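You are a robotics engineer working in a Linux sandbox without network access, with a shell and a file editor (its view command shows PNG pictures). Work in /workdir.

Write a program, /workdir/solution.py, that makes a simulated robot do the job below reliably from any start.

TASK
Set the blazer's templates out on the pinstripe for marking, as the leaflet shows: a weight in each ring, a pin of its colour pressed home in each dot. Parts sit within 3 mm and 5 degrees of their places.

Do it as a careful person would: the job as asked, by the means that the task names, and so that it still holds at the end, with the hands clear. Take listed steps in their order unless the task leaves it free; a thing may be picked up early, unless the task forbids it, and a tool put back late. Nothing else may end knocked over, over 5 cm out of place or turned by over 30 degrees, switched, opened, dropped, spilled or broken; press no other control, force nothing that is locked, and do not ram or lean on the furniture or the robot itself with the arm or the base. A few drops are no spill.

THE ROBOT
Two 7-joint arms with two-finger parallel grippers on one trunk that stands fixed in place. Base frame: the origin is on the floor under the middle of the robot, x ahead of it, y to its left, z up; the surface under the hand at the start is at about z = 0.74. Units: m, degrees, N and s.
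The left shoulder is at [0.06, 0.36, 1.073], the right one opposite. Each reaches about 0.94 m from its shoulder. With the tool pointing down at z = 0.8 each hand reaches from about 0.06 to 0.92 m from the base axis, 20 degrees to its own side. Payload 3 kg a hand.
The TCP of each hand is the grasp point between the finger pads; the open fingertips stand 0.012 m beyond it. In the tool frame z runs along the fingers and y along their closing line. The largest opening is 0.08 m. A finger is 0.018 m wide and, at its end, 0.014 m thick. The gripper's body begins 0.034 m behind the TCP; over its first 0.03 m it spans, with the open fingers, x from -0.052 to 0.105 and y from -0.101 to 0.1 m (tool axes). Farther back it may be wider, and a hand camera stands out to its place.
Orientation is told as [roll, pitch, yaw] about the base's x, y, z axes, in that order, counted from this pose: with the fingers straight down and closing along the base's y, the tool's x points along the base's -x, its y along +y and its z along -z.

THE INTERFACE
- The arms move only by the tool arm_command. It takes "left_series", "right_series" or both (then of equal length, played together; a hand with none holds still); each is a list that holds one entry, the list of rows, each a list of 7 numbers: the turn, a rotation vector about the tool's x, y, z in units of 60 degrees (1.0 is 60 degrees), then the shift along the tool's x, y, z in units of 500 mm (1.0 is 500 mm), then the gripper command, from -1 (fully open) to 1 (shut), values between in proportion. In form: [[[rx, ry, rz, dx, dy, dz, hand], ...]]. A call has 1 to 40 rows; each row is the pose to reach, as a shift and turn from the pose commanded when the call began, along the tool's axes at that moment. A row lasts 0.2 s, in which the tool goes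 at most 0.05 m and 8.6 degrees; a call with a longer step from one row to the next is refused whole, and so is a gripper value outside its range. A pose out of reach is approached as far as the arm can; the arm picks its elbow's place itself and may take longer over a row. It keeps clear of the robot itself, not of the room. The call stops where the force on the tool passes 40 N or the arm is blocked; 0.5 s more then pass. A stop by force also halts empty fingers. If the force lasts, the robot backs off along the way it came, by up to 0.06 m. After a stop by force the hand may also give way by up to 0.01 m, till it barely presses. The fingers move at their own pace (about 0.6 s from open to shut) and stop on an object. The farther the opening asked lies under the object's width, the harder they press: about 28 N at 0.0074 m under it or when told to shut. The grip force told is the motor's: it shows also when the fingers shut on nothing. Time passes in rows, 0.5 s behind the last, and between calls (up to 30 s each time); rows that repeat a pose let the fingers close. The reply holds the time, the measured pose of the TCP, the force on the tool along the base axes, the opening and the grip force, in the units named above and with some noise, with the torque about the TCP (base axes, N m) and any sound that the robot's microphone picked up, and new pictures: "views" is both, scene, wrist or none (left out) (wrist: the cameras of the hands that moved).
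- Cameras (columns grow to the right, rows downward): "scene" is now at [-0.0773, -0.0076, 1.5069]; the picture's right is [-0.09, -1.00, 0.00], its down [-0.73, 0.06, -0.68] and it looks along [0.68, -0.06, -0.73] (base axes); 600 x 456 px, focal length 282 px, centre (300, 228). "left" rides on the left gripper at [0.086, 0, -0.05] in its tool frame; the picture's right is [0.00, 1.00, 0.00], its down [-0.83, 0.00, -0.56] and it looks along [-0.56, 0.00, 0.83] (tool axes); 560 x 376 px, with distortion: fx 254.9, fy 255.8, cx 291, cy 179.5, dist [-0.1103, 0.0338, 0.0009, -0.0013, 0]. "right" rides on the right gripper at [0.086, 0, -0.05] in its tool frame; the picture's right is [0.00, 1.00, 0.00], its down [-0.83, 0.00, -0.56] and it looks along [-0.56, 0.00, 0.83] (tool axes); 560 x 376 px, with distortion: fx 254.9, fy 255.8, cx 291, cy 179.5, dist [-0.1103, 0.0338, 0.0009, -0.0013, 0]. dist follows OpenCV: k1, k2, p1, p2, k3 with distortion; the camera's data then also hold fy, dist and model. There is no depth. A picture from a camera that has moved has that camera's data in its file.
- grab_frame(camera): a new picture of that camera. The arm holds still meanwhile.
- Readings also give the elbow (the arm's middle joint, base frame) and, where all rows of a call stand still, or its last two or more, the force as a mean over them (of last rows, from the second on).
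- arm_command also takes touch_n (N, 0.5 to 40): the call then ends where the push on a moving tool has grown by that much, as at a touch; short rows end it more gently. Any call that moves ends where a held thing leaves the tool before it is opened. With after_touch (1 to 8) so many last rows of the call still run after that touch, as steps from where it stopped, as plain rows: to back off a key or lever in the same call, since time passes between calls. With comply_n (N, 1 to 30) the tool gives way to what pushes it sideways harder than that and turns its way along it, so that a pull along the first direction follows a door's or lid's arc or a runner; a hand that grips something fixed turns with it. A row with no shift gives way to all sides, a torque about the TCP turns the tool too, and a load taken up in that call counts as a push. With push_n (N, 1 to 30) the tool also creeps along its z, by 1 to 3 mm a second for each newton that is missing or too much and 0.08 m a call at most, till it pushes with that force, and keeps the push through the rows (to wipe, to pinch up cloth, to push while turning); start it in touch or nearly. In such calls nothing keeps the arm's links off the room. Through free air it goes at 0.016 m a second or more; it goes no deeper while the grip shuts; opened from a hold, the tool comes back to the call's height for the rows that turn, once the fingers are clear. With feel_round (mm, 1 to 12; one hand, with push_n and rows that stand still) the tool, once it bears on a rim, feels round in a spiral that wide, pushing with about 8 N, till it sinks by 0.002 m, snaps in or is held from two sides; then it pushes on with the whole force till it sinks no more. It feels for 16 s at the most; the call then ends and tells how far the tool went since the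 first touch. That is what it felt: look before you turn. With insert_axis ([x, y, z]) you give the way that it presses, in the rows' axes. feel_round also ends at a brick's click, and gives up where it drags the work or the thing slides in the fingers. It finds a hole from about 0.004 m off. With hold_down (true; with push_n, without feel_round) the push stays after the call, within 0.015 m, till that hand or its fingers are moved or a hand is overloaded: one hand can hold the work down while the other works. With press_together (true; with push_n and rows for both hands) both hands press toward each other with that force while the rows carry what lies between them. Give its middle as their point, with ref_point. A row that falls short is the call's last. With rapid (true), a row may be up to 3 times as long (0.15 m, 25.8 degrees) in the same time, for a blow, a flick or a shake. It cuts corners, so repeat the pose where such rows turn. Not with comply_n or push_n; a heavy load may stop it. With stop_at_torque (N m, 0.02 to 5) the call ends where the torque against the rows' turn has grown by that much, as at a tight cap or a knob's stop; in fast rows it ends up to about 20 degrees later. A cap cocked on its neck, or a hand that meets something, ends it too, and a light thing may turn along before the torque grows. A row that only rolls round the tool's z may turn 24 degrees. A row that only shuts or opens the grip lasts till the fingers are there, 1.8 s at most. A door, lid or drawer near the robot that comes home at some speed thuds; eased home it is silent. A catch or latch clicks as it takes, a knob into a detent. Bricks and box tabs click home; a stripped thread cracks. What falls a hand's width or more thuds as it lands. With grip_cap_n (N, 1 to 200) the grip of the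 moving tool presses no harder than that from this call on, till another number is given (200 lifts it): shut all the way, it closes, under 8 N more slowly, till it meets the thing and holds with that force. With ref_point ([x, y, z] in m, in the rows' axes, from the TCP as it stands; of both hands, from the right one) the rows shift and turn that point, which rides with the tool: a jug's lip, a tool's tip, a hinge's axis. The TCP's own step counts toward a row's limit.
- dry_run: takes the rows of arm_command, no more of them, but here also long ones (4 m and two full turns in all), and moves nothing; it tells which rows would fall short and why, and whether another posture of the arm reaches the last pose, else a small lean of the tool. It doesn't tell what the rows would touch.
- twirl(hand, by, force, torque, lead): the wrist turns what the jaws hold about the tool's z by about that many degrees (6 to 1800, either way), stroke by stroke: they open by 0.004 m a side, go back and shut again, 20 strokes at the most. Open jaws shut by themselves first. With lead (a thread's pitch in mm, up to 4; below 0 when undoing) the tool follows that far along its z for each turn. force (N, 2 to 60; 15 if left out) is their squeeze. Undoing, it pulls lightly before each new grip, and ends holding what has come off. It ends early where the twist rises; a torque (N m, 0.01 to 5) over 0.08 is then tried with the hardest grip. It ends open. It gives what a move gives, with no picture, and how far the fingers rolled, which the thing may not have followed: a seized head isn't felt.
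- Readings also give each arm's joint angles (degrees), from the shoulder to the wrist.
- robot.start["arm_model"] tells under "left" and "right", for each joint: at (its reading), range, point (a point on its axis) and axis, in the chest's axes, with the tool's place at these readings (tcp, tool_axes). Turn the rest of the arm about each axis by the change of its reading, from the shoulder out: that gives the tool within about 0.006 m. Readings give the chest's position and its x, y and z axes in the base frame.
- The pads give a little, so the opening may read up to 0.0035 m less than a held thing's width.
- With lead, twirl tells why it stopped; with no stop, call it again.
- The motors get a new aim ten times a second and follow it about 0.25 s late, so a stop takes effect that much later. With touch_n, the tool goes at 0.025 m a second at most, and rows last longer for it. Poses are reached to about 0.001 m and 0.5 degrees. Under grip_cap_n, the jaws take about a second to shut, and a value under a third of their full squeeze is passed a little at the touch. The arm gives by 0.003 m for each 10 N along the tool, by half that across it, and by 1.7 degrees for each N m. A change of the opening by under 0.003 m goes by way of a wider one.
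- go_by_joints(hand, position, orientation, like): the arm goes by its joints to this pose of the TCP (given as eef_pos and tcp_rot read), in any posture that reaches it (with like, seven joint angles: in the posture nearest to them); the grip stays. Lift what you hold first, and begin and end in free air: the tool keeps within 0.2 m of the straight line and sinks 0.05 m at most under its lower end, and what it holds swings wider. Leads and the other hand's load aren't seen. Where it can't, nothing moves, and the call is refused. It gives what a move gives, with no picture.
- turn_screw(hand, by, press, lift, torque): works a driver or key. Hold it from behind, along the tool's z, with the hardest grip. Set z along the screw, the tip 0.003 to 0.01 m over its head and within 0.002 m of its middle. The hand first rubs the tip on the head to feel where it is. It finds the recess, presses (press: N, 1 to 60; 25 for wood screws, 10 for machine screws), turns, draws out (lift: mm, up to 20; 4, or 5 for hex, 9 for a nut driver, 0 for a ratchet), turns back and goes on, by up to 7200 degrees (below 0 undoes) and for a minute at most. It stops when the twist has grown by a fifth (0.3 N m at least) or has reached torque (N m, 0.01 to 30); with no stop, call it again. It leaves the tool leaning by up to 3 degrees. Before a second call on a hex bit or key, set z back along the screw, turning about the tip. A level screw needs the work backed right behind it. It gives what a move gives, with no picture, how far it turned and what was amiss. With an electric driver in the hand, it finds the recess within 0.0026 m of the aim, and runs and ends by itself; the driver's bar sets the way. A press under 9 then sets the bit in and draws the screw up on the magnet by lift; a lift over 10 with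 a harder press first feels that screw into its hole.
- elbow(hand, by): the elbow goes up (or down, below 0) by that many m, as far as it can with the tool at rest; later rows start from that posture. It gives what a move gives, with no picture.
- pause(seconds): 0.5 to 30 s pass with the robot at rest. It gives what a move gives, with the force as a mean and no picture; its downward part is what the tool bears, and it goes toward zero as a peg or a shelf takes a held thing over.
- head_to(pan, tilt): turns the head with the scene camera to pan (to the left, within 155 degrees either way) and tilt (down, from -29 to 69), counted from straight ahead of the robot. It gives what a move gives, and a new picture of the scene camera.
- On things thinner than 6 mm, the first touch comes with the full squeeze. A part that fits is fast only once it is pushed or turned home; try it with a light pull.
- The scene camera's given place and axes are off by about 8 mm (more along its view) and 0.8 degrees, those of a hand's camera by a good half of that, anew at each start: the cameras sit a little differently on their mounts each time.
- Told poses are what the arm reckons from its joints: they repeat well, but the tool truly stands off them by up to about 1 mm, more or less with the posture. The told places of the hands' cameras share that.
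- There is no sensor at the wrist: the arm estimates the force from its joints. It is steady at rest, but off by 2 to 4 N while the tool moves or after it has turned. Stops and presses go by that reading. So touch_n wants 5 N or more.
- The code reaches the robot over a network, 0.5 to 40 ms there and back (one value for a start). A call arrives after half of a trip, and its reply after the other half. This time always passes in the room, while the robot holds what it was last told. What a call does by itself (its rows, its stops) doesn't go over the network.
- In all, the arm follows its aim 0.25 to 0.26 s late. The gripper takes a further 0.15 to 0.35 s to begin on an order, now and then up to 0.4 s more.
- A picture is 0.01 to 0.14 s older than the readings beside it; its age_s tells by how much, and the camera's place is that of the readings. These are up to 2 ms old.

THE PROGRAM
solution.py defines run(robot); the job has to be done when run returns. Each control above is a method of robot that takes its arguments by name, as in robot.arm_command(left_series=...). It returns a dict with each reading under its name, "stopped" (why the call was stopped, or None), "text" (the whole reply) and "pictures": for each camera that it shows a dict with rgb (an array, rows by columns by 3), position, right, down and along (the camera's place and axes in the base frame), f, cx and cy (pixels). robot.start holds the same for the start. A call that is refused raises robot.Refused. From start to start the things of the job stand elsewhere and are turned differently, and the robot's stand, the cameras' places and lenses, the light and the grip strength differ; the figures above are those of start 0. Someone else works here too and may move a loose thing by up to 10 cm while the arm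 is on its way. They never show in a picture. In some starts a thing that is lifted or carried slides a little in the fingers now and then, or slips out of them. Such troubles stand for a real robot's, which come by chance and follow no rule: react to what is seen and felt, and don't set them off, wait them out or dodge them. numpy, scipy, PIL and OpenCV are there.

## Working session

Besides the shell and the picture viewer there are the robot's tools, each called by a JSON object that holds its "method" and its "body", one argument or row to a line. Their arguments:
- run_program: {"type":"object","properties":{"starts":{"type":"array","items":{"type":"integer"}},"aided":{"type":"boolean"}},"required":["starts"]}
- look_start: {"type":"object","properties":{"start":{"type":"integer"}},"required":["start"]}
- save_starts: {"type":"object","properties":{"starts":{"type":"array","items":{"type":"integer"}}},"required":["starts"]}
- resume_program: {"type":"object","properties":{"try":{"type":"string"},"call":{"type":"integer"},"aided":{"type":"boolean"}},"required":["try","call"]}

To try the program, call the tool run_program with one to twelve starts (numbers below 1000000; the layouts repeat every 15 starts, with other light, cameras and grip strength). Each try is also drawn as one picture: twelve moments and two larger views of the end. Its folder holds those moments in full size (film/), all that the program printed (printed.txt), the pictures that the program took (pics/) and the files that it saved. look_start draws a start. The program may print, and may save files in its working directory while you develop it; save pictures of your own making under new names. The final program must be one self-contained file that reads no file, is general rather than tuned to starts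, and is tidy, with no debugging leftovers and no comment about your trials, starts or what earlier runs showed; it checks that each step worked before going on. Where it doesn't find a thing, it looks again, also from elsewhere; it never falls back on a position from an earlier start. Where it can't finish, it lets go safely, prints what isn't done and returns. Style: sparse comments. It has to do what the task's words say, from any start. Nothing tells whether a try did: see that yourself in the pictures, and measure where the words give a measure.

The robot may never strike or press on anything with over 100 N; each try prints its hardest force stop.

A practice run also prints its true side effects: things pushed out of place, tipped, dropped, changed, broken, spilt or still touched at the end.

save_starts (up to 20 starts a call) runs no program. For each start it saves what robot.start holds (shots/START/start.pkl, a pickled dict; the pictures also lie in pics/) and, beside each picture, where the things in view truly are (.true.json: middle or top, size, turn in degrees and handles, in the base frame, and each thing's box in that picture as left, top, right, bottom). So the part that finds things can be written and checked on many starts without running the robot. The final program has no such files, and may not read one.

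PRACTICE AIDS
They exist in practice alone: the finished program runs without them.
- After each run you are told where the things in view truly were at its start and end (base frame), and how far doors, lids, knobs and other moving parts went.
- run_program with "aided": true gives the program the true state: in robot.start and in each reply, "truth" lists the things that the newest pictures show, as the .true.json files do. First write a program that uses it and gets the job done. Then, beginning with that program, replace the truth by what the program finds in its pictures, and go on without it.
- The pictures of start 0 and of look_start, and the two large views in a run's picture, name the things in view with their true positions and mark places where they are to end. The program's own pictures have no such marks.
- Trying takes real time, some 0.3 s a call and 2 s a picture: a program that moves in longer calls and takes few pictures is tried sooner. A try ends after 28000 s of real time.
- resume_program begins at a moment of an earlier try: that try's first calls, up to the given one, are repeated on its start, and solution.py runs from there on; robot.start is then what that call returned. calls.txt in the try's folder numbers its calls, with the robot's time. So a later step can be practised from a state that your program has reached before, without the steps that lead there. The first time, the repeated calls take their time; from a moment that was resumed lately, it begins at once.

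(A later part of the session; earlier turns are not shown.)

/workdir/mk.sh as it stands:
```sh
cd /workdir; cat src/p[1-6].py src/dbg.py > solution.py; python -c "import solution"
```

```bash
cd /workdir && sh mk.sh && wc -l src/*.py && cat src/p1.py src/p2.py
```

```text
   29 src/collect.py
   53 src/dbg.py
  113 src/p1.py
  330 src/p2.py
  395 src/p3.py
  251 src/p4.py
  248 src/p5.py
  521 src/p6.py
 1940 total
"""Lays the blazer's templates on the pinstripe, then pins them and weights them."""
from copy import copy
from dataclasses import dataclass, replace
from functools import cached_property
from itertools import islice, product

import cv2
import numpy as np
from scipy import ndimage
from scipy.spatial.transform import Rotation

UP = np.array([0.0, 0.0, 1.0])
DOWNWARD = np.diag([-1.0, 1.0, -1.0])
ROUGH_TABLE = 0.74
FINGERTIP = 0.012


class Setback(Exception):
    """A step did not work; it may be tried again."""


# ---------------------------------------------------------------- geometry

def frame(position=(0, 0, 0), axes=None):
    pose = np.eye(4)
    pose[:3, 3] = position
    if axes is not None:
        pose[:3, :3] = axes
    return pose


def turn(vector):
    return cv2.Rodrigues(np.array(vector, float))[0]


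def turn_of(axes):
    return Rotation.from_matrix(axes).as_rotvec()


def euler(roll=0.0, pitch=0.0, yaw=0.0):
    x, y, z = np.diag(np.radians([roll, pitch, yaw]))
    return turn(z) @ turn(y) @ turn(x)


def tool_axes(yaw=0.0, pitch=0.0, roll=0.0):
    return euler(roll, pitch, yaw) @ DOWNWARD


def apply(pose, points):
    return np.asarray(points) @ pose[:3, :3].T + pose[:3, 3]


def apply_each(poses, points):
    return points @ np.swapaxes(poses[:, :3, :3], 1, 2) + poses[:, None, :3, 3]


def inverse(pose):
    return frame(-pose[:3, 3] @ pose[:3, :3], pose[:3, :3].T)


def shifted(pose, by):
    return frame(by) @ pose


def length(vectors):
    return np.linalg.norm(vectors, axis=-1)


def unit(vectors):
    return vectors / np.maximum(length(vectors), 1e-12)[..., None]


def swing(start, end):
    """The shortest rotation vector from one direction to another."""
    normal = np.cross(start, end)
    return unit(normal) * np.arctan2(length(normal), start @ end)


def tilt(pose):
    return np.degrees(np.arccos(np.clip(pose[2, 2], -1, 1)))


def heading(vector):
    return np.degrees(np.arctan2(vector[1], vector[0]))


def wrap(degrees):
    return (degrees + 180) % 360 - 180


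def at_height(points, z):
    points = np.asarray(points, float)
    return np.concatenate([points[..., :2], np.full(points.shape[:-1] + (1,), z)], -1)


def circle(count):
    angles = np.arange(count) * 2 * np.pi / count
    return np.c_[np.cos(angles), np.sin(angles)]


def grid(*ticks):
    return np.stack(np.meshgrid(*ticks, indexing='ij'), -1)


def segment(start, end, step=0.04):
    """Tool poses along a straight line, eased at both ends."""
    shift, spin = end[:3, 3] - start[:3, 3], turn_of(end[:3, :3] @ start[:3, :3].T)
    count = max(1, int(np.ceil(max(length(shift) / step, np.degrees(length(spin)) / 8))))
    pace = np.r_[0.4, np.ones(count), 0.4] if count > 1 else np.ones(1)
    return [frame(start[:3, 3] + shift * part, turn(spin * part) @ start[:3, :3])
            for part in np.cumsum(pace) / pace.sum()]


# ---------------------------------------------------------------- arms

class Chain:
    """An arm's kinematics, to foresee the postures that a path leads through."""

    def __init__(self, model, chest, side):
        self.side = side
        self.zero = np.radians(model['at'])
        self.low, self.high = np.radians(model['range']).T
        self.points = apply(chest, model['point'])
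        self.axes = unit(np.array(model['axis']) @ chest[:3, :3].T)
        axes = Rotation.from_matrix(np.transpose(model['tool_axes'])).as_matrix()
        self.tool = chest @ frame(model['tcp'], axes)

    def forward(self, joints):
        axes, shift = np.eye(3), np.zeros(3)
        points, directions = np.empty((7, 3)), np.empty((7, 3))
        for i, angle in enumerate(joints - self.zero):
            points[i], directions[i] = axes @ self.points[i] + shift, axes @ self.axes[i]
            axes = axes @ turn(self.axes[i] * angle)
            shift = points[i] - axes @ self.points[i]
        return frame(shift, axes) @ self.tool, points, directions

    def slack(self, joints):
        """Degrees left to the nearest joint stop or to a stretched elbow."""
        return np.degrees(min((joints - self.low).min(), (self.high - joints).min(), joints[3] - np.radians(36)))

    def miss(self, joints, pose):
        """The tool's way to the pose, and how each joint moves the tool."""
        now, points, directions = self.forward(joints)
        error = np.r_[pose[:3, 3] - now[:3, 3], cv2.Rodrigues(pose[:3, :3] @ now[:3, :3].T)[0][:, 0]]
        return error, np.hstack([np.cross(directions, now[:3, 3] - points), directions]).T

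    def follow(self, joints, poses):
        """The postures that rows of these poses lead through, or None where the arm can't keep to them."""
        least, postures = min(3.0, self.slack(joints) - 2), [joints]
        for pose in poses:
            for _ in range(8):
                error, jacobian = self.miss(joints, pose)
                if length(error) < 3e-4:
                    break
                joints = joints + jacobian.T @ np.linalg.solve(jacobian @ jacobian.T + 1e-6 * np.eye(6), error)
            else:
                return None
            if self.slack(joints) < least or abs(joints - postures[-1]).max() > 0.4:
                return None
            postures.append(joints)
        return postures

    def posture(self, pose, slack=6):
        """The joint angles that reach the pose with the elbow up, or None."""
        if not self.may_reach(pose):
            return None
        wrist = pose[:3, 3] - 0.207 * pose[:3, 2] - self.points[0]
        joints = np.radians([-self.side * heading(wrist), 30, 0, 105, 0, 45, -45])
        now, _, directions = self.forward(joints)
        joints[6] += turn_of(turn(swing(pose[:3, 2], now[:3, 2])) @ pose[:3, :3] @ now[:3, :3].T) @ directions[6]
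        ease = np.array([1, 1, 0.05, 1, 0.3, 1, 1])
        for _ in range(25):
            error, jacobian = self.miss(joints, pose)
            step = -0.7 * joints * [0, 0, 1, 0, 1, 0, 0]
            step += ease * (jacobian.T @ np.linalg.solve(jacobian * ease @ jacobian.T + 1e-6 * np.eye(6),
                                                         error - jacobian @ step))
            if length(error) < 3e-4 and length(step) < 0.01:
                return joints if self.slack(joints) > slack else None
            joints = joints + step / max(1, 2 * abs(step).max())
        return None

    def may_reach(self, pose):
        behind = pose[:3, 3] - 0.207 * pose[:3, 2] - self.points[0]
        along = behind @ pose[:3, 2]
        return np.hypot(along, length(behind - along * pose[:3, 2]) - 0.088) < 0.715

    def balls(self, joints):
        """Centres of balls of LINK_RADIUS that cover the elbow, forearm and wrist, then the hand."""
        tool, points, directions = self.forward(joints)
        elbow, wrist, bulge = points[3], points[4], -self.side * 0.075 * directions[5]
        return np.array([elbow + 0.065 * directions[3], elbow - 0.065 * directions[3],
                         wrist + self.side * 0.36 * directions[4], wrist + self.side * 0.24 * directions[4],
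                         wrist + self.side * 0.12 * directions[4] + 0.7 * bulge, wrist + bulge, wrist,
                         *apply(tool, [(0, 0, -0.24), (0, 0, -0.16), (0, 0.06, -0.07), (0, -0.06, -0.07),
                                       (0.06, 0, -0.05), (0, 0, -0.035)])])


LINK_RADIUS, LINK_BALLS, ARMS_APART = 0.062, 8, 0.135


class Arm:
    """One arm with its camera. Poses are the told ones plus an offset that makes both arms agree."""

    def __init__(self, robot, name):
        self.robot, self.name, self.reading = robot, name, robot.start
        self.side = 1 if name == 'left' else -1
        self.chain = Chain(robot.start['arm_model'][name], frame(robot.start['chest position']), self.side)
        self.offset = np.zeros(3)
        self.aim = self.pose
        self.width = self.opening
        picture = robot.start['pictures'][name]
        axes = Rotation.from_matrix(np.c_[picture['right'], picture['down'], picture['along']]).as_matrix()
        self.mount = inverse(self.pose) @ frame(picture['position'], axes)
        self.gain = np.ones(3, np.float32)
        self.home = frame([0.43, self.side * 0.36, 1.0], tool_axes())
        self.held, self.hold, self.feels_hold = None, None, True

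    @property
    def pose(self):
        roll, pitch, yaw = self.reading[self.name + '_tcp_rot']
        return frame(self.reading[self.name + '_eef_pos'] + self.offset, tool_axes(yaw, pitch, roll))

    @property
    def joints(self):
        return np.radians(self.reading[self.name + '_joint angles'])

    @property
    def opening(self):
        return self.reading[self.name + '_opening']

    @property
    def shut_on_nothing(self):
        return self.feels_hold and self.opening < 0.007

    @property
    def at_home(self):
        return np.allclose(self.aim, self.home, atol=0.015)

    @property
    def load(self):
        return apply(self.hold, self.held.body) if self.held else None

    @property
    def force(self):
        return np.array(self.reading[self.name + '_contact_force'])

    def play(self, poses, rest=0, **options):
        """Runs through the poses; returns why the arm stopped early, or None."""
        poses = list(poses) + [poses[-1]] * rest
        grip = float(np.clip(1 - self.width / 0.04, -1, 1))
        for first in range(0, len(poses), 40):
            part = poses[first:first + 40]
            steps = [inverse(self.aim) @ pose for pose in part]
            rows = [np.r_[np.degrees(turn_of(s[:3, :3])) / 60, s[:3, 3] / 0.5, grip].tolist() for s in steps]
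            try:
                self.reading = self.robot.arm_command(**{self.name + '_series': [rows]}, **options)
            except self.robot.Refused as refusal:
                raise Setback(f'a move was refused: {refusal}') from refusal
            trouble = self.reading['stopped']
            if not trouble and 'out of reach' in self.reading['text']:
                miss = inverse(part[-1]) @ self.pose
                if length(miss[:3, 3]) > 0.003 or length(turn_of(miss[:3, :3])) > 0.02:
                    trouble = 'out of reach'
            if trouble:
                self.aim = self.pose
                return trouble
            self.aim = part[-1]
            jlog('R', self, self.aim, self.joints)  #DBG
        return None

    def line(self, pose, step=0.04, rest=0, **options):
        return self.play(segment(self.aim, pose, step), rest, **options)

    def nudge(self, by, step=0.01, rest=0, **options):
        return self.line(shifted(self.aim, by), step, rest, **options)

    def grip(self, width, force=200):
        self.width = width
        self.play([self.aim], grip_cap_n=force)

    def swing_to(self, pose):
        """Goes through free air by the joints, ending with the elbow up."""
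        posture = self.chain.posture(pose)
        if posture is None:
            raise Setback(f'a pose is beyond the {self.name} arm')
        try:
            self.reading = self.robot.go_by_joints(
                hand=self.name, position=(pose[:3, 3] - self.offset).tolist(), like=np.degrees(posture).tolist(),
                orientation=Rotation.from_matrix(pose[:3, :3] @ DOWNWARD).as_euler('xyz', degrees=True).tolist())
        except self.robot.Refused as refusal:
            raise Setback(f'a move was refused: {refusal}') from refusal
        self.aim = pose
        jlog('J', self, pose, posture)  #DBG
        if self.reading['stopped']:
            self.aim = self.pose
            raise Setback(f"the {self.name} arm was stopped: {self.reading['stopped']}")

    def look(self):
        self.play([self.aim], views='wrist')
        pictures = self.reading['pictures']
        if self.name not in pictures:
            pictures = self.robot.grab_frame(camera=self.name)['pictures']
        return View(self, pictures[self.name])


# ---------------------------------------------------------------- pictures

def finger_sections(width):
    """Corners of each finger's cross sections, from the tip to the root, in the tool frame."""
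    levels = [(FINGERTIP, 0.009, 0.0, 0.014), (-0.008, 0.009, 0.0, 0.016),
              (-0.024, 0.0105, 0.012, 0.030), (-0.036, 0.0105, 0.012, 0.031)]
    return np.array([[[(sx * half, side * (width / 2 + y), z) for sx, y in ((-1, a), (1, a), (1, b), (-1, b))]
                      for z, half, a, b in levels] for side in (-1, 1)])


def ramp(values, low, high):
    return np.clip((values - low) / (high - low), 0, 1)


def blur(image, sigma):
    return cv2.GaussianBlur(image, (0, 0), sigma)


def sample(image, pixels):
    flat = np.moveaxis(pixels[..., ::-1], -1, 0).reshape(2, -1)
    return ndimage.map_coordinates(image, flat, order=1).reshape(pixels.shape[:-1])


class View:
    """A picture from a hand's camera. Its colours are scaled so that the cloth is grey."""

    def __init__(self, arm, picture):
        self.arm, self.opening = arm, arm.opening
        self.told = shifted(arm.pose, -arm.offset)
        self.raw = picture['rgb']
        self.focal = np.array([picture['f'], picture.get('fy', picture['f'])])
        self.centre = np.array([picture['cx'], picture['cy']]) - 0.5
        self.distortion = np.array(picture.get('dist', np.zeros(5)), float)
        keep(self, picture)  #DBG

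    @property
    def tool(self):
        return shifted(self.told, self.arm.offset)

    @property
    def camera(self):
        return self.tool @ self.arm.mount

    def project(self, points, camera=None):
        local = apply(inverse(self.camera if camera is None else camera), points)
        depth = np.maximum(local[..., 2], 1e-3)
        x, y = np.clip(local[..., 0] / depth, -3, 3), np.clip(local[..., 1] / depth, -3, 3)
        k1, k2, p1, p2, k3 = self.distortion
        r = x * x + y * y
        radial = 1 + r * (k1 + r * (k2 + r * k3))
        return np.stack([x * radial + 2 * p1 * x * y + p2 * (r + 2 * x * x),
                         y * radial + 2 * p2 * x * y + p1 * (r + 2 * y * y)], -1) * self.focal + self.centre

    def on_level(self, pixel, z):
        """Where the ray through a pixel meets the height z."""
        seen = ((np.asarray(pixel, float) - self.centre) / self.focal).reshape(1, 1, 2)
        camera = self.camera
        ray = camera[:3, :3] @ np.r_[cv2.undistortPoints(seen, np.eye(3), self.distortion).ravel(), 1]
        return camera[:3, 3] + ray * (z - camera[2, 3]) / min(ray[2], -1e-3)

    def paint(self, image, points, value, margin=0):
        hull = cv2.convexHull(np.round(self.project(points.reshape(-1, 3))).astype(np.int32))
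        cv2.fillConvexPoly(image, hull, value)
        if margin:
            cv2.polylines(image, [hull], True, value, 2 * margin)

    @cached_property
    def open(self):
        """1 where the hand is not in the way."""
        mask = np.zeros(self.raw.shape[:2], np.float32)
        mask[3:-22, 3:-3] = 1
        for finger, level in product(finger_sections(self.opening), range(3)):
            self.paint(mask, apply(self.tool, finger[level:level + 2]), 0, 4)
        return mask

    @cached_property
    def smooth(self):
        return np.moveaxis(blur(self.raw.astype(np.float32), 0.7), -1, 0).copy()

    @property
    def rgb(self):
        return self.smooth * self.arm.gain[:, None, None] + 4

    @cached_property
    def ink(self):
        red, _, blue = self.rgb
        return (blue - red) / blur(blue, 3)

    @cached_property
    def lines(self):
        """Thin blue lines on a pale ground."""
        red, green, _ = self.rgb
        pale = (blur(red, 2) > 0.93 * blur(green, 2)) & (red < 1.35 * green)
        return np.clip(self.ink - blur(self.ink, 2), 0, 0.03) * cv2.erode(pale * self.open, np.ones((5, 5)))

    @cached_property
    def red(self):
        red, green, blue = self.rgb
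        return np.maximum(np.minimum(red - green, red - 2 * green + blue), 0) / blur(red, 2.5)

    @cached_property
    def blue(self):
        red, green, blue = self.rgb
        return np.maximum(np.minimum(blue - green, 2 * (blue - green) - (green - red)), 0) / blur(blue, 2.5)

    @cached_property
    def card(self):
        red, green, blue = self.rgb
        return np.maximum(np.minimum(red, green) - blue, 0) / blur(green, 2.5)

    @cached_property
    def yellow(self):
        _, green, blue = self.rgb
        return (green - blue) / blur(green, 10)

    @cached_property
    def dark(self):
        red, green, _ = self.rgb
        light = green + 2 * np.maximum(green - red, 0)
        return -light / blur(light, 10)

    @cached_property
    def dark_bulk(self):
        """Darkness without the thin printed lines."""
        return cv2.morphologyEx(self.dark, cv2.MORPH_OPEN, cv2.getStructuringElement(cv2.MORPH_ELLIPSE, (7, 7)))

    @cached_property
    def table(self):
        red, green, blue = (blur(plane, 0.8) for plane in self.rgb)
        return (red < 0.915 * green) * (abs(blue / green - 1) < 0.12) * self.open

    @cached_property
    def black(self):
        red, green, blue = (blur(plane, 1.2) for plane in self.rgb)
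        neutral = (abs(red / green - 1.04) < 0.115) & (abs(blue / green - 1.08) < 0.2)
        return neutral * (green < 0.55 * np.percentile(green, 97)) * self.open
```

```bash
cd /workdir && cat src/p3.py
```

```text
# ---------------------------------------------------------------- the kit

def outward(polygon):
    """Outward normals of a clockwise polygon's sides."""
    return unit(np.roll(polygon, -1, 0) - polygon)[:, ::-1] * [-1, 1]


def grown(polygon, by):
    after = outward(polygon)
    before = np.roll(after, 1, 0)
    return polygon + by * (before + after) / (1 + (before * after).sum(1))[:, None]


def beyond(polygon, points):
    """About how far the points lie outside a nearly convex polygon."""
    normals = outward(polygon)
    return (points[..., :2] @ normals.T - (polygon * normals).sum(1)).max(-1)


class Pattern:
    """A template as the leaflet lays it: mm from the board's middle, x to the right, y to the back."""

    def __init__(self, outline, knob, ring, dots, colour, holes, rounded=()):
        self.place = np.array(knob) / 1000
        self.outline, self.ring, self.dots, self.holes = (
            np.array(part) / 1000 - self.place for part in (outline, ring, dots, holes))
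        self.colour, self.rounded = colour, rounded

    def sides(self, offset, step):
        """Points and normals along the straight parts of the outline."""
        polygon = grown(self.outline, offset)
        points, normals = [], []
        for i, normal in enumerate(outward(polygon)):
            j = (i + 1) % len(polygon)
            skip = [0.023 + offset if k in self.rounded else 0.005 for k in (i, j)]
            for along in np.arange(skip[0], length(polygon[j] - polygon[i]) - skip[1], step):
                points.append(polygon[i] + unit(polygon[j] - polygon[i]) * along)
                normals.append(normal)
        return np.array(points), np.array(normals)


PATTERNS = {
    'flap': Pattern([(41.6, 86.5), (191.6, 86.5), (191.6, 18.5), (41.6, 18.5)],
                    (108.6, 52.5), (151.6, 49.5), [(70.6, 42.45)], 'blue', [(52.6, 74.5), (182.6, 74.5)], (2, 3)),
    'collar': Pattern([(-187.9, 92.4), (-83.0, 86.4), (21.9, 92.4), (-3.0, 12.4), (-187.9, 24.4)],
                      (-85.0, 54.3), (-37.0, 51.4), [(-134.95, 56.3)], 'red', [(-175.9, 58.4), (-1.0, 60.4)]),
    'lapel': Pattern([(-18.2, -55.7), (166.7, -9.7), (196.8, -35.7), (196.8, -91.7), (-18.2, -91.7)],
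                     (99.8, -59.7), (147.8, -51.7), [(23.8, -69.75), (62.75, -65.75)], 'red',
                     [(-7.2, -75.7), (185.8, -77.7)]),
    'cuff': Pattern([(-190.0, -15.7), (-54.0, -15.7), (-30.0, -39.7), (-30.0, -87.7), (-190.0, -87.7)],
                    (-106.0, -51.7), (-149.0, -47.7), [(-64.05, -47.75)], 'blue', [(-180.0, -73.7), (-40.0, -73.7)]),
}
BOARD_HALF, BOARD_HEIGHT, PEG_HEIGHT = np.array([0.21, 0.11]), 0.018, 0.012
SHEET, KNOB_TOP, KNOB_RADIUS, RING_RADIUS, DOT_RADIUS = 0.003, 0.021, 0.0075, 0.024, 0.0105
SEAM = 0.004  # from a template's edge to its dashed line
HEAD, NEEDLE, PIN_RADIUS = 0.024, 0.014, 0.006
DISC, WEIGHT_TOP, WEIGHT_RADIUS = 0.012, 0.03, 0.021


def drawn_outlines():
    parts = [(pattern.place, *pattern.sides(0.0015, 0.005)) for pattern in PATTERNS.values()]
    return (at_height(np.vstack([place + points for place, points, _ in parts]), 0),
            at_height(np.vstack([normals for _, _, normals in parts]), 0))


def slab(flat, z, low, high):
    """Distance to a prism, given the distance to its plan."""
    upright = np.maximum(low - z, z - high)
    return np.hypot(np.maximum(flat, 0), np.maximum(upright, 0)) + np.minimum(np.maximum(flat, upright), 0)


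def post(points, radius, low, high, at=(0, 0)):
    return slab(np.hypot(points[..., 0] - at[0], points[..., 1] - at[1]) - radius, points[..., 2], low, high)


def block(points, half, low, high, at=(0, 0)):
    flat = slab(abs(points[..., 0] - at[0]) - half[0], points[..., 1] - at[1], -half[1], half[1])
    return slab(flat, points[..., 2], low, high)


def rim(radius, z, count, at=(0, 0)):
    """Points, normals and tangents round a level circle."""
    normals = at_height(circle(count), 0)
    return np.array([normals * radius + [*at, z], normals, np.cross(UP, normals)])


def silhouette(eye, bottom, top, flanks):
    """Points, normals and tangents on a turned body's outline; each section is a height and a radius."""
    parts = []
    for (z, radius), way in ((bottom, -1), (top, 1)):
        ring = rim(radius, z, 28)
        side_shows = ((eye - ring[0]) * ring[1]).sum(1) > 0
        ring = ring[:, side_shows != (way * (eye[2] - z) > 0)]
        ring[1] = unit(ring[1] + way * UP)
        parts.append(ring)
    for z, radius in flanks:
        if length(eye[:2]) > max(0.35 * abs(eye[2] - z), 1.5 * radius):
            graze = np.degrees(np.arccos(radius / length(eye[:2])))
            parts += [rim(radius, z, 1) @ euler(yaw=heading(eye) + side * graze).T for side in (-1, 1)]
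    return np.concatenate(parts, 1)


class Thing:
    size, way_out = 0.25, UP
    tumbling = [0.01, 0.01, 0.01, 0.2, 0.2, 0]

    def __init__(self, pose):
        self.pose = pose

    @property
    def position(self):
        return self.pose[:3, 3]

    def distance(self, points):
        return self.local_distance(apply(inverse(self.pose), points))

    def shows_in(self, view, obstacles):
        """Whether the thing's colour is where its face should be, as far as that is in sight."""
        colour, points = self.face(view)
        pixels = view.project(points)
        shown = in_sight(points, view.camera[:3, 3], obstacles) & (sample(view.open, pixels) > 0.99)
        return sample(colour.astype(np.float32), pixels)[shown].sum() >= 0.8 * shown.sum()


class Board(Thing):
    def local_distance(self, points):
        folded = np.concatenate([abs(points[..., :2]), points[..., 2:]], -1)
        return np.minimum(block(points, BOARD_HALF, -1, 0),
                          block(folded, (0.009, 0.008), -1, 0.004 - BOARD_HEIGHT, (0.219, 0.08)))


class Peg(Thing):
    size = PEG_HEIGHT

    def local_distance(self, points):
        return post(points, 0.0023, 0, PEG_HEIGHT)


class Rack(Thing):
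    size, half, height = 0.11, np.array([0.1, 0.016]), 0.02

    def local_distance(self, points):
        return block(points, self.half, -1, 0)


class Leaflet(Thing):
    """A card that stands like a tent; its origin is the middle of its front foot."""
    size, half_width, depth = 0.36, 0.21, 0.193

    def local_distance(self, points):
        x, y, z = np.moveaxis(points, -1, 0)
        roof = (abs(y - self.depth / 2) - self.depth / 2) * 0.942 + z * 0.335
        return slab(np.maximum(roof, z - 0.267), x, -self.half_width, self.half_width) - 0.004


class Template(Thing):
    """Its origin is under the knob."""
    size = 0.125
    sliding, in_hand = [0.02, 0.02, 0.0003, 0.004, 0.004, 0.2], [0.005, 0.005, 0.003, 0.05, 0.05, 0.1]
    tumbling = [0.02, 0.02, 0.02, 0.2, 0.2, 0.2]

    def __init__(self, name, pose):
        super().__init__(pose)
        self.name, self.pattern = name, PATTERNS[name]
        self.body = at_height(np.vstack([self.pattern.outline, self.pattern.sides(0, 0.01)[0]]), 0)

    def local_distance(self, points):
        return np.minimum(slab(beyond(self.pattern.outline, points), points[..., 2], 0, SHEET),
                          post(points, KNOB_RADIUS, 0, KNOB_TOP))

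    def face(self, view):
        return view.card > 0.15, apply(self.pose, at_height(self.pattern.sides(-0.002, 0.005)[0], SHEET))

    def marks(self, view, eye):
        points, normals = self.pattern.sides(0, 0.005)
        points, normals = at_height(points, SHEET), at_height(normals, 0)
        facing = (unit(eye - points) * normals).sum(1) > 0.15
        sides = np.array([points - SEAM * normals * facing[:, None], normals, np.cross(UP, normals)])
        yield view.yellow, 'edge', 0.03, sides[:, ~facing]
        yield view.dark, 'line', 0.008, sides[:, facing]
        yield view.dark, 'line', 0.02, rim(RING_RADIUS, SHEET, 40, self.pattern.ring)
        for dot in self.pattern.dots:
            yield -view.yellow, 'edge', 0.03, rim(DOT_RADIUS, SHEET, 20, dot)


class Weight(Thing):
    """Its origin is the middle of its underside."""
    name, size = 'weight', 0.04
    sliding, in_hand = [0.02, 0.02, 0, 0, 0, 0], [0.003, 0.003, 0.0005, 0.01, 0.01, 0]
    body = rim(WEIGHT_RADIUS, 0, 16)[0]

    def local_distance(self, points):
        return np.minimum(post(points, WEIGHT_RADIUS, 0, DISC), post(points, KNOB_RADIUS, 0, WEIGHT_TOP))

    def face(self, view):
        return view.black, apply(self.pose, np.vstack([rim(radius, DISC, 16)[0] for radius in (0.012, 0.018)]))

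    def marks(self, view, eye):
        edge = silhouette(eye, (0.0005, WR[0]), (DISC - 0.0005, WR[1]), [(z, WR[0]) for z in (0.004, 0.008)])
        rays = edge[0, :, None] + unit(eye - edge[0])[:, None] * np.linspace(0.005, 0.04, 12)[:, None]
        yield view.dark_bulk, 'edge', 0.025, edge[:, post(rays, 0.01, DISC, WEIGHT_TOP).min(1) > 0.001]


WR = [0.021, 0.0203]
class Pin(Thing):
    """Its origin is where the needle leaves the head; z runs up the head, and x is up while it lies."""
    size, sure = 0.03, False
    in_hand = [0.001, 0.001, 0.001, 0.015, 0.015, 0]
    body = np.vstack([rim(PIN_RADIUS, z, 8)[0] for z in (0, HEAD)] + [-NEEDLE * UP])

    def __init__(self, colour, pose):
        super().__init__(pose)
        self.name = colour

    @property
    def middle(self):
        return apply(self.pose, HEAD / 2 * UP)

    @property
    def standing(self):
        return tilt(self.pose) < 45

    @property
    def way_out(self):
        return self.pose[:3, 2] if self.standing else UP

    @property
    def sliding(self):
        return [0.01, 0.01, 0, 0, 0, 0] if self.standing else [0.0003, 0.02, 0.02, 0.5, 0.02, 0]

    def local_distance(self, points):
        return np.minimum(post(points, PIN_RADIUS, 0, HEAD), post(points, 0.001, -NEEDLE, 0))

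    def face(self, view):
        axis = apply(self.pose, np.outer(np.linspace(0.002, HEAD - 0.002, 10), UP))
        return getattr(view, self.name) > 0.1, axis + PIN_RADIUS * unit(view.camera[:3, 3] - axis)

    def marks(self, view, eye):
        yield getattr(view, self.name), 'edge', 0.04, silhouette(
            eye, (0.0002, 0.0066), (HEAD - 0.0004, 0.0059), [(z, 0.0055) for z in np.linspace(0.006, 0.018, 6)])


# ---------------------------------------------------------------- fitting shapes to pictures

def trace(view, image, points, normals, reach, kind, least, tangents=None, slide=0):
    """Seeks a bright 'line', or an 'edge' that is bright on the inner side, across each point.

    Returns which points are in sight, at which it was found, the pixels found and the search directions.
    """
    pixels = view.project(points)
    across = unit(view.project(points + 1e-4 * normals) - pixels)
    if tangents is not None:
        square = unit(view.project(points + 1e-4 * tangents) - pixels)[:, ::-1] * [1, -1]
        across = square * np.sign((square * across).sum(1))[:, None]
    pixels = pixels + slide
    steps = np.arange(-reach - 4, reach + 4.01, 0.5)
    spots = pixels[:, None] + across[:, None] * steps[:, None]
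    order, sigma = (2, 2.6) if kind == 'line' else (1, 1.6)
    response = -ndimage.gaussian_filter1d(sample(image, spots), sigma, order=order, mode='nearest') * sigma ** order
    free = ndimage.minimum_filter1d(sample(view.open, spots), 7) > 0.99
    response *= free
    best = (response * (1 - 0.35 * (steps / reach) ** 2))[:, 8:-8].argmax(1) + 8
    before, peak, after = (response[np.arange(len(best)), best + k] for k in (-1, 0, 1))
    fraction = (before - after) / (2 * np.minimum(before - 2 * peak + after, -1e-9))
    in_sight = free[:, len(steps) // 2]
    found = in_sight & (peak > least) & (abs(fraction) < 1.5)
    return in_sight, found, pixels + across * (steps[best] + 0.5 * np.clip(fraction, -2, 2))[:, None], across


def minimise(misses, guess, spread, scale, rounds=3):
    """Robust least squares on pixel misses, with a prior that the unknowns lie within spread of zero."""
    free = np.nonzero(spread)[0]
    guess = np.array(guess, float)
    for _ in range(rounds):
        now = misses(guess)
        slopes = np.array([(misses(guess + 1e-6 * step) - now) / 1e-6 for step in np.eye(len(guess))[free]])
        weighted = slopes / (scale ** 2 + now ** 2)
        prior = 1 / np.asarray(spread)[free] ** 2
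        guess[free] -= np.linalg.solve(weighted @ slopes.T + np.diag(prior), weighted @ now + prior * guess[free])
    return guess


def varied(pose, change):
    return pose @ frame(change[:3], turn(change[3:6]))


def best_slide(image, pixels, search):
    """The shift that lays the pixels on the brightest part of the image."""
    ticks = np.arange(-search, search + 1, 2)
    slides = grid(ticks, ticks).reshape(-1, 2)
    return slides[sample(image, pixels + slides[:, None]).sum(1).argmax()]


def match(image, ground, points, weights, yaws):
    """The best score and level pose for weighted points laid on a plan; ground holds the plan's places."""
    cell = ground[1, 0, 0] - ground[0, 0, 0]
    best = (0.0, None)
    for yaw in yaws:
        cells = np.round(points[:, :2] @ euler(yaw=yaw)[:2, :2].T / cell).astype(int)
        half = abs(cells).max(0)
        kernel = np.zeros(2 * half + 1, np.float32)
        np.add.at(kernel, tuple((cells + half).T), weights / len(points))
        score = cv2.filter2D(image.astype(np.float32), -1, kernel, borderType=cv2.BORDER_CONSTANT)
        if score.max() > best[0]:
            best = (score.max(), frame(ground.reshape(-1, 3)[score.argmax()], euler(yaw=yaw)))
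    return best


def plan_of(middle, half, cell):
    return at_height(grid(*(np.arange(-h, h, cell) for h in half)), 0) + middle


def find_board(view):
    """The board's rough pose from its drawn outlines, or None."""
    ground = plan_of([0.62, 0, ROUGH_TABLE + BOARD_HEIGHT], (0.38, 0.6), 0.002)
    lines = blur(sample(view.lines, view.project(ground)), 1.2)
    score, pose = match(lines - blur(lines, 5), ground, drawn_outlines()[0], 1, np.arange(0, 360, 2))
    dbg('board', score)  #DBG
    return pose if score > 0.002 else None


def calibrate(arm, views, board):
    """Fits the camera's mount and the board's pose to the drawn outlines; gives the pose and the share that fits."""
    points, normals = drawn_outlines()
    mount, change = arm.mount, np.zeros(12)
    spread = [0.02, 0.02, 0.01, 0, 0, 0.05] + [0.005, 0.005, 0.008] + [0.008] * 3
    for search, reach in ((30, 5), (8, 5), (0, 4), (0, 2), (0, 2)):
        pose, traces = varied(board, change), []
        placed, across = apply(pose, points), normals @ pose[:3, :3].T
        for view in views:
            slide = best_slide(blur(view.lines, 2), view.project(placed), search)
            traces.append(trace(view, view.ink, placed, across, reach, 'line', 0.012, np.cross(UP, across), slide))

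        def misses(guess):
            placed, camera = apply(varied(board, guess), points), varied(mount, guess[6:])
            return np.concatenate([((view.project(placed[ok], view.tool @ camera) - pixels[ok]) * way[ok]).sum(1)
                                   for view, (_, ok, pixels, way) in zip(views, traces)])

        change = minimise(misses, change, spread, reach / 4)
        arm.mount = varied(mount, change[6:])
    share = (abs(misses(change)) < 1).sum() / max(sum(t[0].sum() for t in traces), 150)
    dbg('cal', arm.name, change[6:9] * 1e3, np.degrees(change[9:]), varied(board, change)[:3, 3] * 1e3, 'share %.2f res %.2f' % (share, 1.48 * np.median(abs(misses(change)))))  #DBG
    return varied(board, change), share


def in_sight(points, eye, obstacles):
    """Whether nothing stands between each point and the eye."""
    rays = points[:, None] + unit(eye - points)[:, None] * np.array([4, 8, 13, 19, 26, 36, 50, 75, 110])[:, None] / 1000
    clear = np.ones(len(points), bool)
    for obstacle in obstacles:
        if (length(points - obstacle.position) < obstacle.size + 0.06).any():
            clear &= obstacle.distance(rays).min(1) > 0.0007
    return clear


def against_dot(points, eye, colour, obstacles):
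    """Whether a dot of that colour lies behind each point."""
    behind = np.zeros(len(points), bool)
    for sheet in obstacles:
        if isinstance(sheet, Template) and sheet.pattern.colour == colour:
            for dot in apply(sheet.pose, at_height(sheet.pattern.dots, SHEET)):
                ground = eye + (points - eye) * (dot[2] - eye[2]) / np.minimum(points[:, 2:] - eye[2], -1e-6)
                behind |= length(ground - dot) < DOT_RADIUS + 0.0015
    return behind


def fit(thing, views, obstacles=(), spread=None, reaches=(5, 3, 2)):
    """Moves the thing's pose onto its marks in the pictures; gives the share of them that fit."""
    start, change = thing.pose, np.zeros(6)
    obstacles = [other for other in obstacles if other is not thing] + [thing] * isinstance(thing, Template)
    for reach in reaches:
        traces, shown, most = [], 0, 0
        for view in views:
            eye = view.camera[:3, 3]
            for image, kind, least, (local, normals, tangents) in thing.marks(view, apply(inverse(thing.pose), eye)):
                points, axes = apply(thing.pose, local), thing.pose[:3, :3]
                seen, found, pixels, way = trace(view, image, points, normals @ axes.T, reach, kind, least,
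                                                 tangents @ axes.T)
                clear = in_sight(points, eye, obstacles) & ~against_dot(points, eye, thing.name, obstacles)
                shown, most = shown + (seen & clear).sum(), max(most, len(local))
                traces.append((view, local[found & clear], pixels[found & clear], way[found & clear]))
        if sum(len(local) for _, local, _, _ in traces) < 6:
            return 0.0

        def misses(guess):
            pose = varied(start, guess)
            return np.concatenate([((view.project(apply(pose, local)) - pixels) * way).sum(1)
                                   for view, local, pixels, way in traces])

        change = minimise(misses, change, spread or thing.sliding, reach / 3)
        thing.pose = varied(start, change)
    thing.traces, thing.res = traces, misses(change)  #DBG
    return (abs(misses(change)) < 1.2).sum() / max(shown, 0.45 * most)
```

```bash
cd /workdir && cat src/p4.py
```

```text
# ---------------------------------------------------------------- finding things

def blobs(view, mask, radius, z):
    """The middles of patches about as thick as a round thing of that radius at that height."""
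    depth = cv2.distanceTransform(ndimage.binary_fill_holes(mask).astype(np.uint8), cv2.DIST_L2, 5)
    labels, count = ndimage.label(depth > 1.5)
    for label, box in enumerate(ndimage.find_objects(labels, count), 1):
        patch = depth[box] * (labels[box] == label)
        corner = np.array([box[1].start, box[0].start])
        spot = view.on_level(corner + np.unravel_index(patch.argmax(), patch.shape)[::-1], z)
        expected = radius * view.focal[0] / max(apply(inverse(view.camera), spot)[2], 0.01)
        if 0.5 * expected < patch.max() < 2.2 * expected:
            cores, number = ndimage.label(patch > 0.55 * patch.max())
            for middle in ndimage.center_of_mass(patch, cores, range(1, number + 1)):
                yield corner + middle[::-1]


def lying(middle, direction):
    """The pose of a pin whose head has that middle and whose needle points that way."""
    axes = euler(yaw=direction) @ euler(pitch=-90)
    return frame(middle - axes[:, 2] * HEAD / 2, axes)


def end_over_end(pose):
    return pose @ frame(HEAD * UP, euler(roll=180))


def needle_contrast(pose, views, obstacles):
    """How plainly a thin line shows where a pin in this pose has its needle."""
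    points = apply(pose, np.outer(np.linspace(-0.003, -0.011, 9), UP))
    total = 0.0
    for view in views:
        pixels = view.project(points)
        across = unit(pixels[-1] - pixels[0])[::-1] * [1, -1]
        clear = in_sight(points, view.camera[:3, 3], [Pin('', pose), *obstacles]) & (sample(view.open, pixels) > 0.99)
        if clear.sum() < 3:
            continue
        scale = view.focal[0] * 0.001 / length(points[0] - view.camera[:3, 3])
        spots = pixels[clear, None] + across * np.arange(-7, 8)[:, None] * (1.6 + scale) / 4
        red, green = (np.log(np.maximum(sample(plane, spots), 1)) for plane in view.rgb[:2])
        for profile in (red, -red / 2, 3 * (red - green)):
            ridge = profile[:, 4:-4] - np.maximum(profile[:, :-8], profile[:, 8:])
            total += scale * np.clip(np.median(ridge, 0).max(), 0, 0.25)
    return total


class Scene:
    """What is known to stand on the table."""

    def __init__(self, board):
        self.board = Board(board)
        self.table = board[2, 3] - BOARD_HEIGHT
        self.fixtures = [self.board] + [Peg(board @ frame([*(pattern.place + hole), 0]))
                                        for pattern in PATTERNS.values() for hole in pattern.holes]
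        self.low, self.high = board[:2, 3] - [0.35, 0.52], board[:2, 3] + [0.3, 0.7]
        self.things = []

    def obstacles(self, *but):
        return self.fixtures + [thing for thing in self.things if thing not in but]

    def named(self, *names):
        return [thing for thing in self.things if thing.name in names]

    def place_of(self, name):
        return self.board.pose @ frame([*PATTERNS[name].place, 0])

    def room(self, points, but=(), limit=0.03):
        """Distance from each point to the walls and to what stands on the table, up to a limit."""
        room = np.minimum(np.minimum(points[..., 1] - self.low[1], self.high[0] - points[..., 0]), limit)
        low, high = points.reshape(-1, 3).min(0), points.reshape(-1, 3).max(0)
        for obstacle in self.obstacles(*but):
            if length(obstacle.position - np.clip(obstacle.position, low, high)) < obstacle.size + limit:
                room = np.minimum(room, obstacle.distance(points))
        return room

    def level_at(self, point, but=()):
        """The height of what a thing would rest on there."""
        on_board = (abs(apply(inverse(self.board.pose), point)[:2]) < BOARD_HALF).all()
        sheets = [sheet.position[2] + SHEET for sheet in self.named(*PATTERNS)
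                  if sheet not in but and beyond(sheet.pattern.outline, apply(inverse(sheet.pose), point)) < 0]
        return max([self.table + BOARD_HEIGHT * on_board] + sheets)

    def is_open_ground(self, point):
        return (self.low < point[:2]).all() and (point[:2] < self.high).all() and all(
            fixture.distance(point) > -0.002 for fixture in self.fixtures if isinstance(fixture, Leaflet))

    def best_views(self, views, point, count):
        def worth(view):
            ray = view.camera[:3, 3] - point
            around = view.project(point + rim(0.015, 0, 8)[0])
            return sample(view.open, around).mean() ** 3 * unit(ray)[2] ** 2 / length(ray)

        ranked = sorted(((worth(view), i) for i, view in enumerate(views)), reverse=True)
        return [views[i] for value, i in ranked[:count] if value > max(0.5, 0.25 * ranked[0][0])]

    def find_furniture(self, views):
        ground = plan_of(at_height(self.board.position, self.table), (0.55, 0.85), 0.003)
        seen, bare, white = np.zeros((3, *ground.shape[:2]), bool)
        for view in views:
            pixels, (red, green, blue) = view.project(ground), view.rgb
            steep = unit(view.camera[:3, 3] - ground)[..., 2] > 0.5
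            seen |= steep & (sample(view.open, pixels) > 0.5)
            bare |= ndimage.binary_opening(steep & (sample(view.table, pixels) > 0.5))
            pale = (abs(red / green - 1) < 0.12) * (blue > 0.9 * green) * view.open
            white |= steep & (sample(pale, pixels) > 0.5)
        labels = ndimage.label(ndimage.binary_opening(bare, iterations=3))[0]
        top = ground[(np.bincount(labels.ravel()) > 1500)[labels] & (labels > 0)][:, :2]
        if len(top):
            self.low, self.high = top.min(0), top.max(0)
        beside_board = block(apply(inverse(self.board.pose), ground), BOARD_HALF + 0.02, -1, 1) > 0
        paper = np.where(white & ~bare, 1.0, -1.0) * seen * beside_board * (ground[..., 0] < self.high[0] - 0.05)
        points = grid(np.arange(-0.2235, 0.225, 0.003), np.arange(-0.0135, 0.024, 0.003)).reshape(-1, 2)
        inside = np.where((abs(points[:, 0]) < Leaflet.half_width) & (points[:, 1] > 0), 1, -1)
        for _ in range(2):
            score, pose = match(paper, ground, points, inside, np.arange(-110, -69, 1.0))
            dbg('leaflet', score, pose is not None and (pose[:3, 3] * 1e3, heading(pose[:3, 0])))  #DBG
            if score > 0.45:
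                self.fixtures.append(Leaflet(pose))
                paper *= self.fixtures[-1].distance(ground) > 0.03
        self.find_rack(views)

    def find_rack(self, views):
        def mosaic(images, ground):
            pixels = [view.project(ground) for view in views]
            cover = sum(sample(view.open, where) for view, where in zip(views, pixels))
            return sum(sample(image, where) for image, where in zip(images, pixels)) / np.maximum(cover, 1)

        wood = [(view.card > 0.12) * view.open for view in views]
        ground = plan_of(at_height(self.board.position + [0.17, 0, 0], self.table + Rack.height), (0.06, 0.4), 0.002)
        points = plan_of(0, Rack.half + 0.008, 0.002).reshape(-1, 3)
        inside = np.where(block(points, Rack.half, -1, 1) < 0, 1, -1)
        score, pose = match(mosaic(wood, ground), ground, points, inside, np.arange(-110, -69, 2))
        dbg('rack', score)  #DBG
        if score > 0.25:
            holes = [np.clip(view.dark - blur(view.dark, 2.5), 0, 0.3) * cv2.erode(blur(mask, 2), np.ones((5, 5)))
                     for view, mask in zip(views, wood)]
            ground = plan_of(pose[:3, 3], (0.04, 0.09), 0.0005)
            spots = mosaic(holes, ground) * (Rack(pose).distance(ground - 0.02 * UP) < -0.009)
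            finer = match(spots, ground, np.outer(np.arange(-2, 3), [0.04, 0]), 1,
                          heading(pose[:3, 0]) + np.arange(-2, 2.1, 0.5))[1]
            self.fixtures.append(Rack(pose if finer is None else finer))

    def find_templates(self, views):
        """Each template is sought by turning it about a coloured dot."""
        guesses = []
        for view, colour in product(views, ('red', 'blue')):
            card = ((view.card > 0.18) - 0.5) * view.open
            for pixel in blobs(view, getattr(view, colour) * view.open > 0.2, DOT_RADIUS, self.table):
                dot = view.on_level(pixel, self.board.position[2] + SHEET)
                dot = view.on_level(pixel, self.level_at(dot, self.things) + SHEET)
                if not self.is_open_ground(dot) or sample(card, view.project(dot + rim(0.016, 0, 12)[0])).mean() < 0.2:
                    continue
                for name, pattern in PATTERNS.items():
                    for anchor in pattern.dots if pattern.colour == colour and not self.named(name) else ():
                        poses = np.array([frame(dot, euler(yaw=yaw)) @ frame([*-anchor, -SHEET])
                                          for yaw in range(0, 360, 2)])
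                        inner, outer = (sample(card, view.project(apply_each(
                            poses, at_height(pattern.sides(offset, 0.008)[0], SHEET)))).mean(1)
                            for offset in (-0.003, 0.003))
                        guesses.append(((inner - outer).max(), name, poses[(inner - outer).argmax()]))
        for score, name, pose in sorted(guesses, key=lambda guess: -guess[0]):
            taken = any(length(other.position - pose[:3, 3]) < 0.04 for other in self.named(*PATTERNS))
            if score > 0.45 and not taken and not self.named(name):
                template = Template(name, pose)
                share = self.refit(template, self.best_views(views, template.position, 4))
                template.share = (score, share)  #DBG
                if share > 0.58:
                    self.things.append(template)

    def find_weights(self, views):
        for view in views:
            mask = cv2.morphologyEx(view.black, cv2.MORPH_OPEN, np.ones((7, 7))) > 0
            for pixel in blobs(view, mask, WEIGHT_RADIUS, self.table + DISC):
                spot = view.on_level(pixel, self.board.position[2] + DISC)
                spot = view.on_level(pixel, self.level_at(spot) + 0.008) - 0.008 * UP
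                known = any(length((other.position - spot)[:2]) < 0.03 for other in self.named('weight'))
                if known or not self.is_open_ground(spot) or unit(view.camera[:3, 3] - spot)[2] < 0.6:
                    continue
                weight, best = Weight(frame(spot)), self.best_views(views, spot, 3)
                share = fit(weight, best, self.obstacles(), reaches=(8, 4, 2))
                face = weight.position + np.vstack([rim(radius, DISC, 12)[0] for radius in (0.006, 0.012, 0.017)])
                black = sum(sample(seen.black, seen.project(face)).sum() for seen in best)
                shown = sum(sample(seen.open, seen.project(face)).sum() for seen in best)
                weight.share = (share, black / max(shown, 1))  #DBG
                if share > 0.6 and black > 0.75 * shown:
                    self.things.append(weight)

    def find_pins(self, views):
        for colour in ('red', 'blue'):
            masks = {view: ((getattr(view, colour) > 0.2) - 0.5) * view.open for view in views}
            for view, sheet in product(views, self.named(*PATTERNS)):
                for dot in sheet.pattern.dots:
                    view.paint(masks[view], apply(sheet.pose, rim(DOT_RADIUS + 0.001, SHEET, 16, dot)[0]), 0, 1)
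            for view in views:
                for pixel in blobs(view, masks[view] > 0, PIN_RADIUS, self.table + 0.015):
                    ray = np.array([view.on_level(pixel, self.table + z) for z in np.arange(0.006, 0.05, 0.003)])
                    known = any(other.distance(ray).min() < 0.002 for other in self.named(colour))
                    if not known and self.is_open_ground(ray[0]) and unit(ray[1] - ray[0])[2] > 0.55:
                        self.find_pin_on(ray, colour, {seen: masks[seen] for seen in self.best_views(views, ray[4], 5)})

    def find_pin_on(self, ray, colour, masks):
        """Tries lying and standing pins along a line of sight."""
        inner = np.vstack([rim(0.003, z, 4)[0] for z in np.linspace(0.002, HEAD - 0.002, 6)])
        above = [(point, point[2] - self.level_at(point)) for point in ray]
        families = ([lying(point + (PIN_RADIUS - height) * UP, direction) @ frame(along * UP)
                     for point, height in above if abs(height - PIN_RADIUS) < 0.002
                     for direction in range(0, 180, 12) for along in (-0.006, -0.003, 0, 0.003, 0.006)],
                    [frame(point - along * UP) for point, height in above for along in (0.006, 0.012, 0.018)
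                     if height - along > -0.004 and self.room(point - along * UP, self.things) < NEEDLE])
        found = []
        for poses in families:
            if poses and masks:
                points = apply_each(np.array(poses), inner)
                scores = sum(sample(blur(mask, 1.5), view.project(points)).mean(1) for view, mask in masks.items())
                pin = Pin(colour, poses[scores.argmax()])
                found.append((self.refit(pin, list(masks)), pin))
        share, pin = max(found, key=lambda entry: entry[0], default=(0, None))
        if share > 0.55 and all(length(other.middle - pin.middle) > 0.009 for other in self.named(colour)):
            pin.share = [f[0] for f in found]  #DBG
            self.things.append(pin)
            self.find_needle(pin, list(masks))

    def find_needle(self, pin, views):
        """Turns a lying pin so that its needle is where one shows; gives how sure that is."""
        if pin.standing:
            return 1.0
        this, other = (needle_contrast(pose, views, self.obstacles(pin)) for pose in (pin.pose, end_over_end(pin.pose)))
        pin.needle = (this, other)  #DBG
        if other > this:
            pin.pose = end_over_end(pin.pose)
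        return abs(this - other)

    def refit(self, thing, views):
        """Fits a thing where it lies; one that fits badly may lie tilted on something."""
        perched, obstacles = copy(thing), self.obstacles(thing)
        share = fit(thing, views, obstacles, None, (7, 4, 2, 2))
        if isinstance(thing, Pin) and thing.standing:
            return fit(thing, views, obstacles, [0.01, 0.01, 0.005, 0.1, 0.1, 0], (7, 4, 2, 2))
        if share < 0.8 and len(views) > 1:
            better = fit(perched, views, obstacles, thing.tumbling, (14, 10, 7, 4, 2, 2))
            if better > share + 0.12:
                thing.pose, share = perched.pose, better
        return share

    def find_things(self, views):
        """Adds the things that are not known yet."""
        self.find_templates(views)
        self.find_weights(views)
        self.find_pins(views)
```

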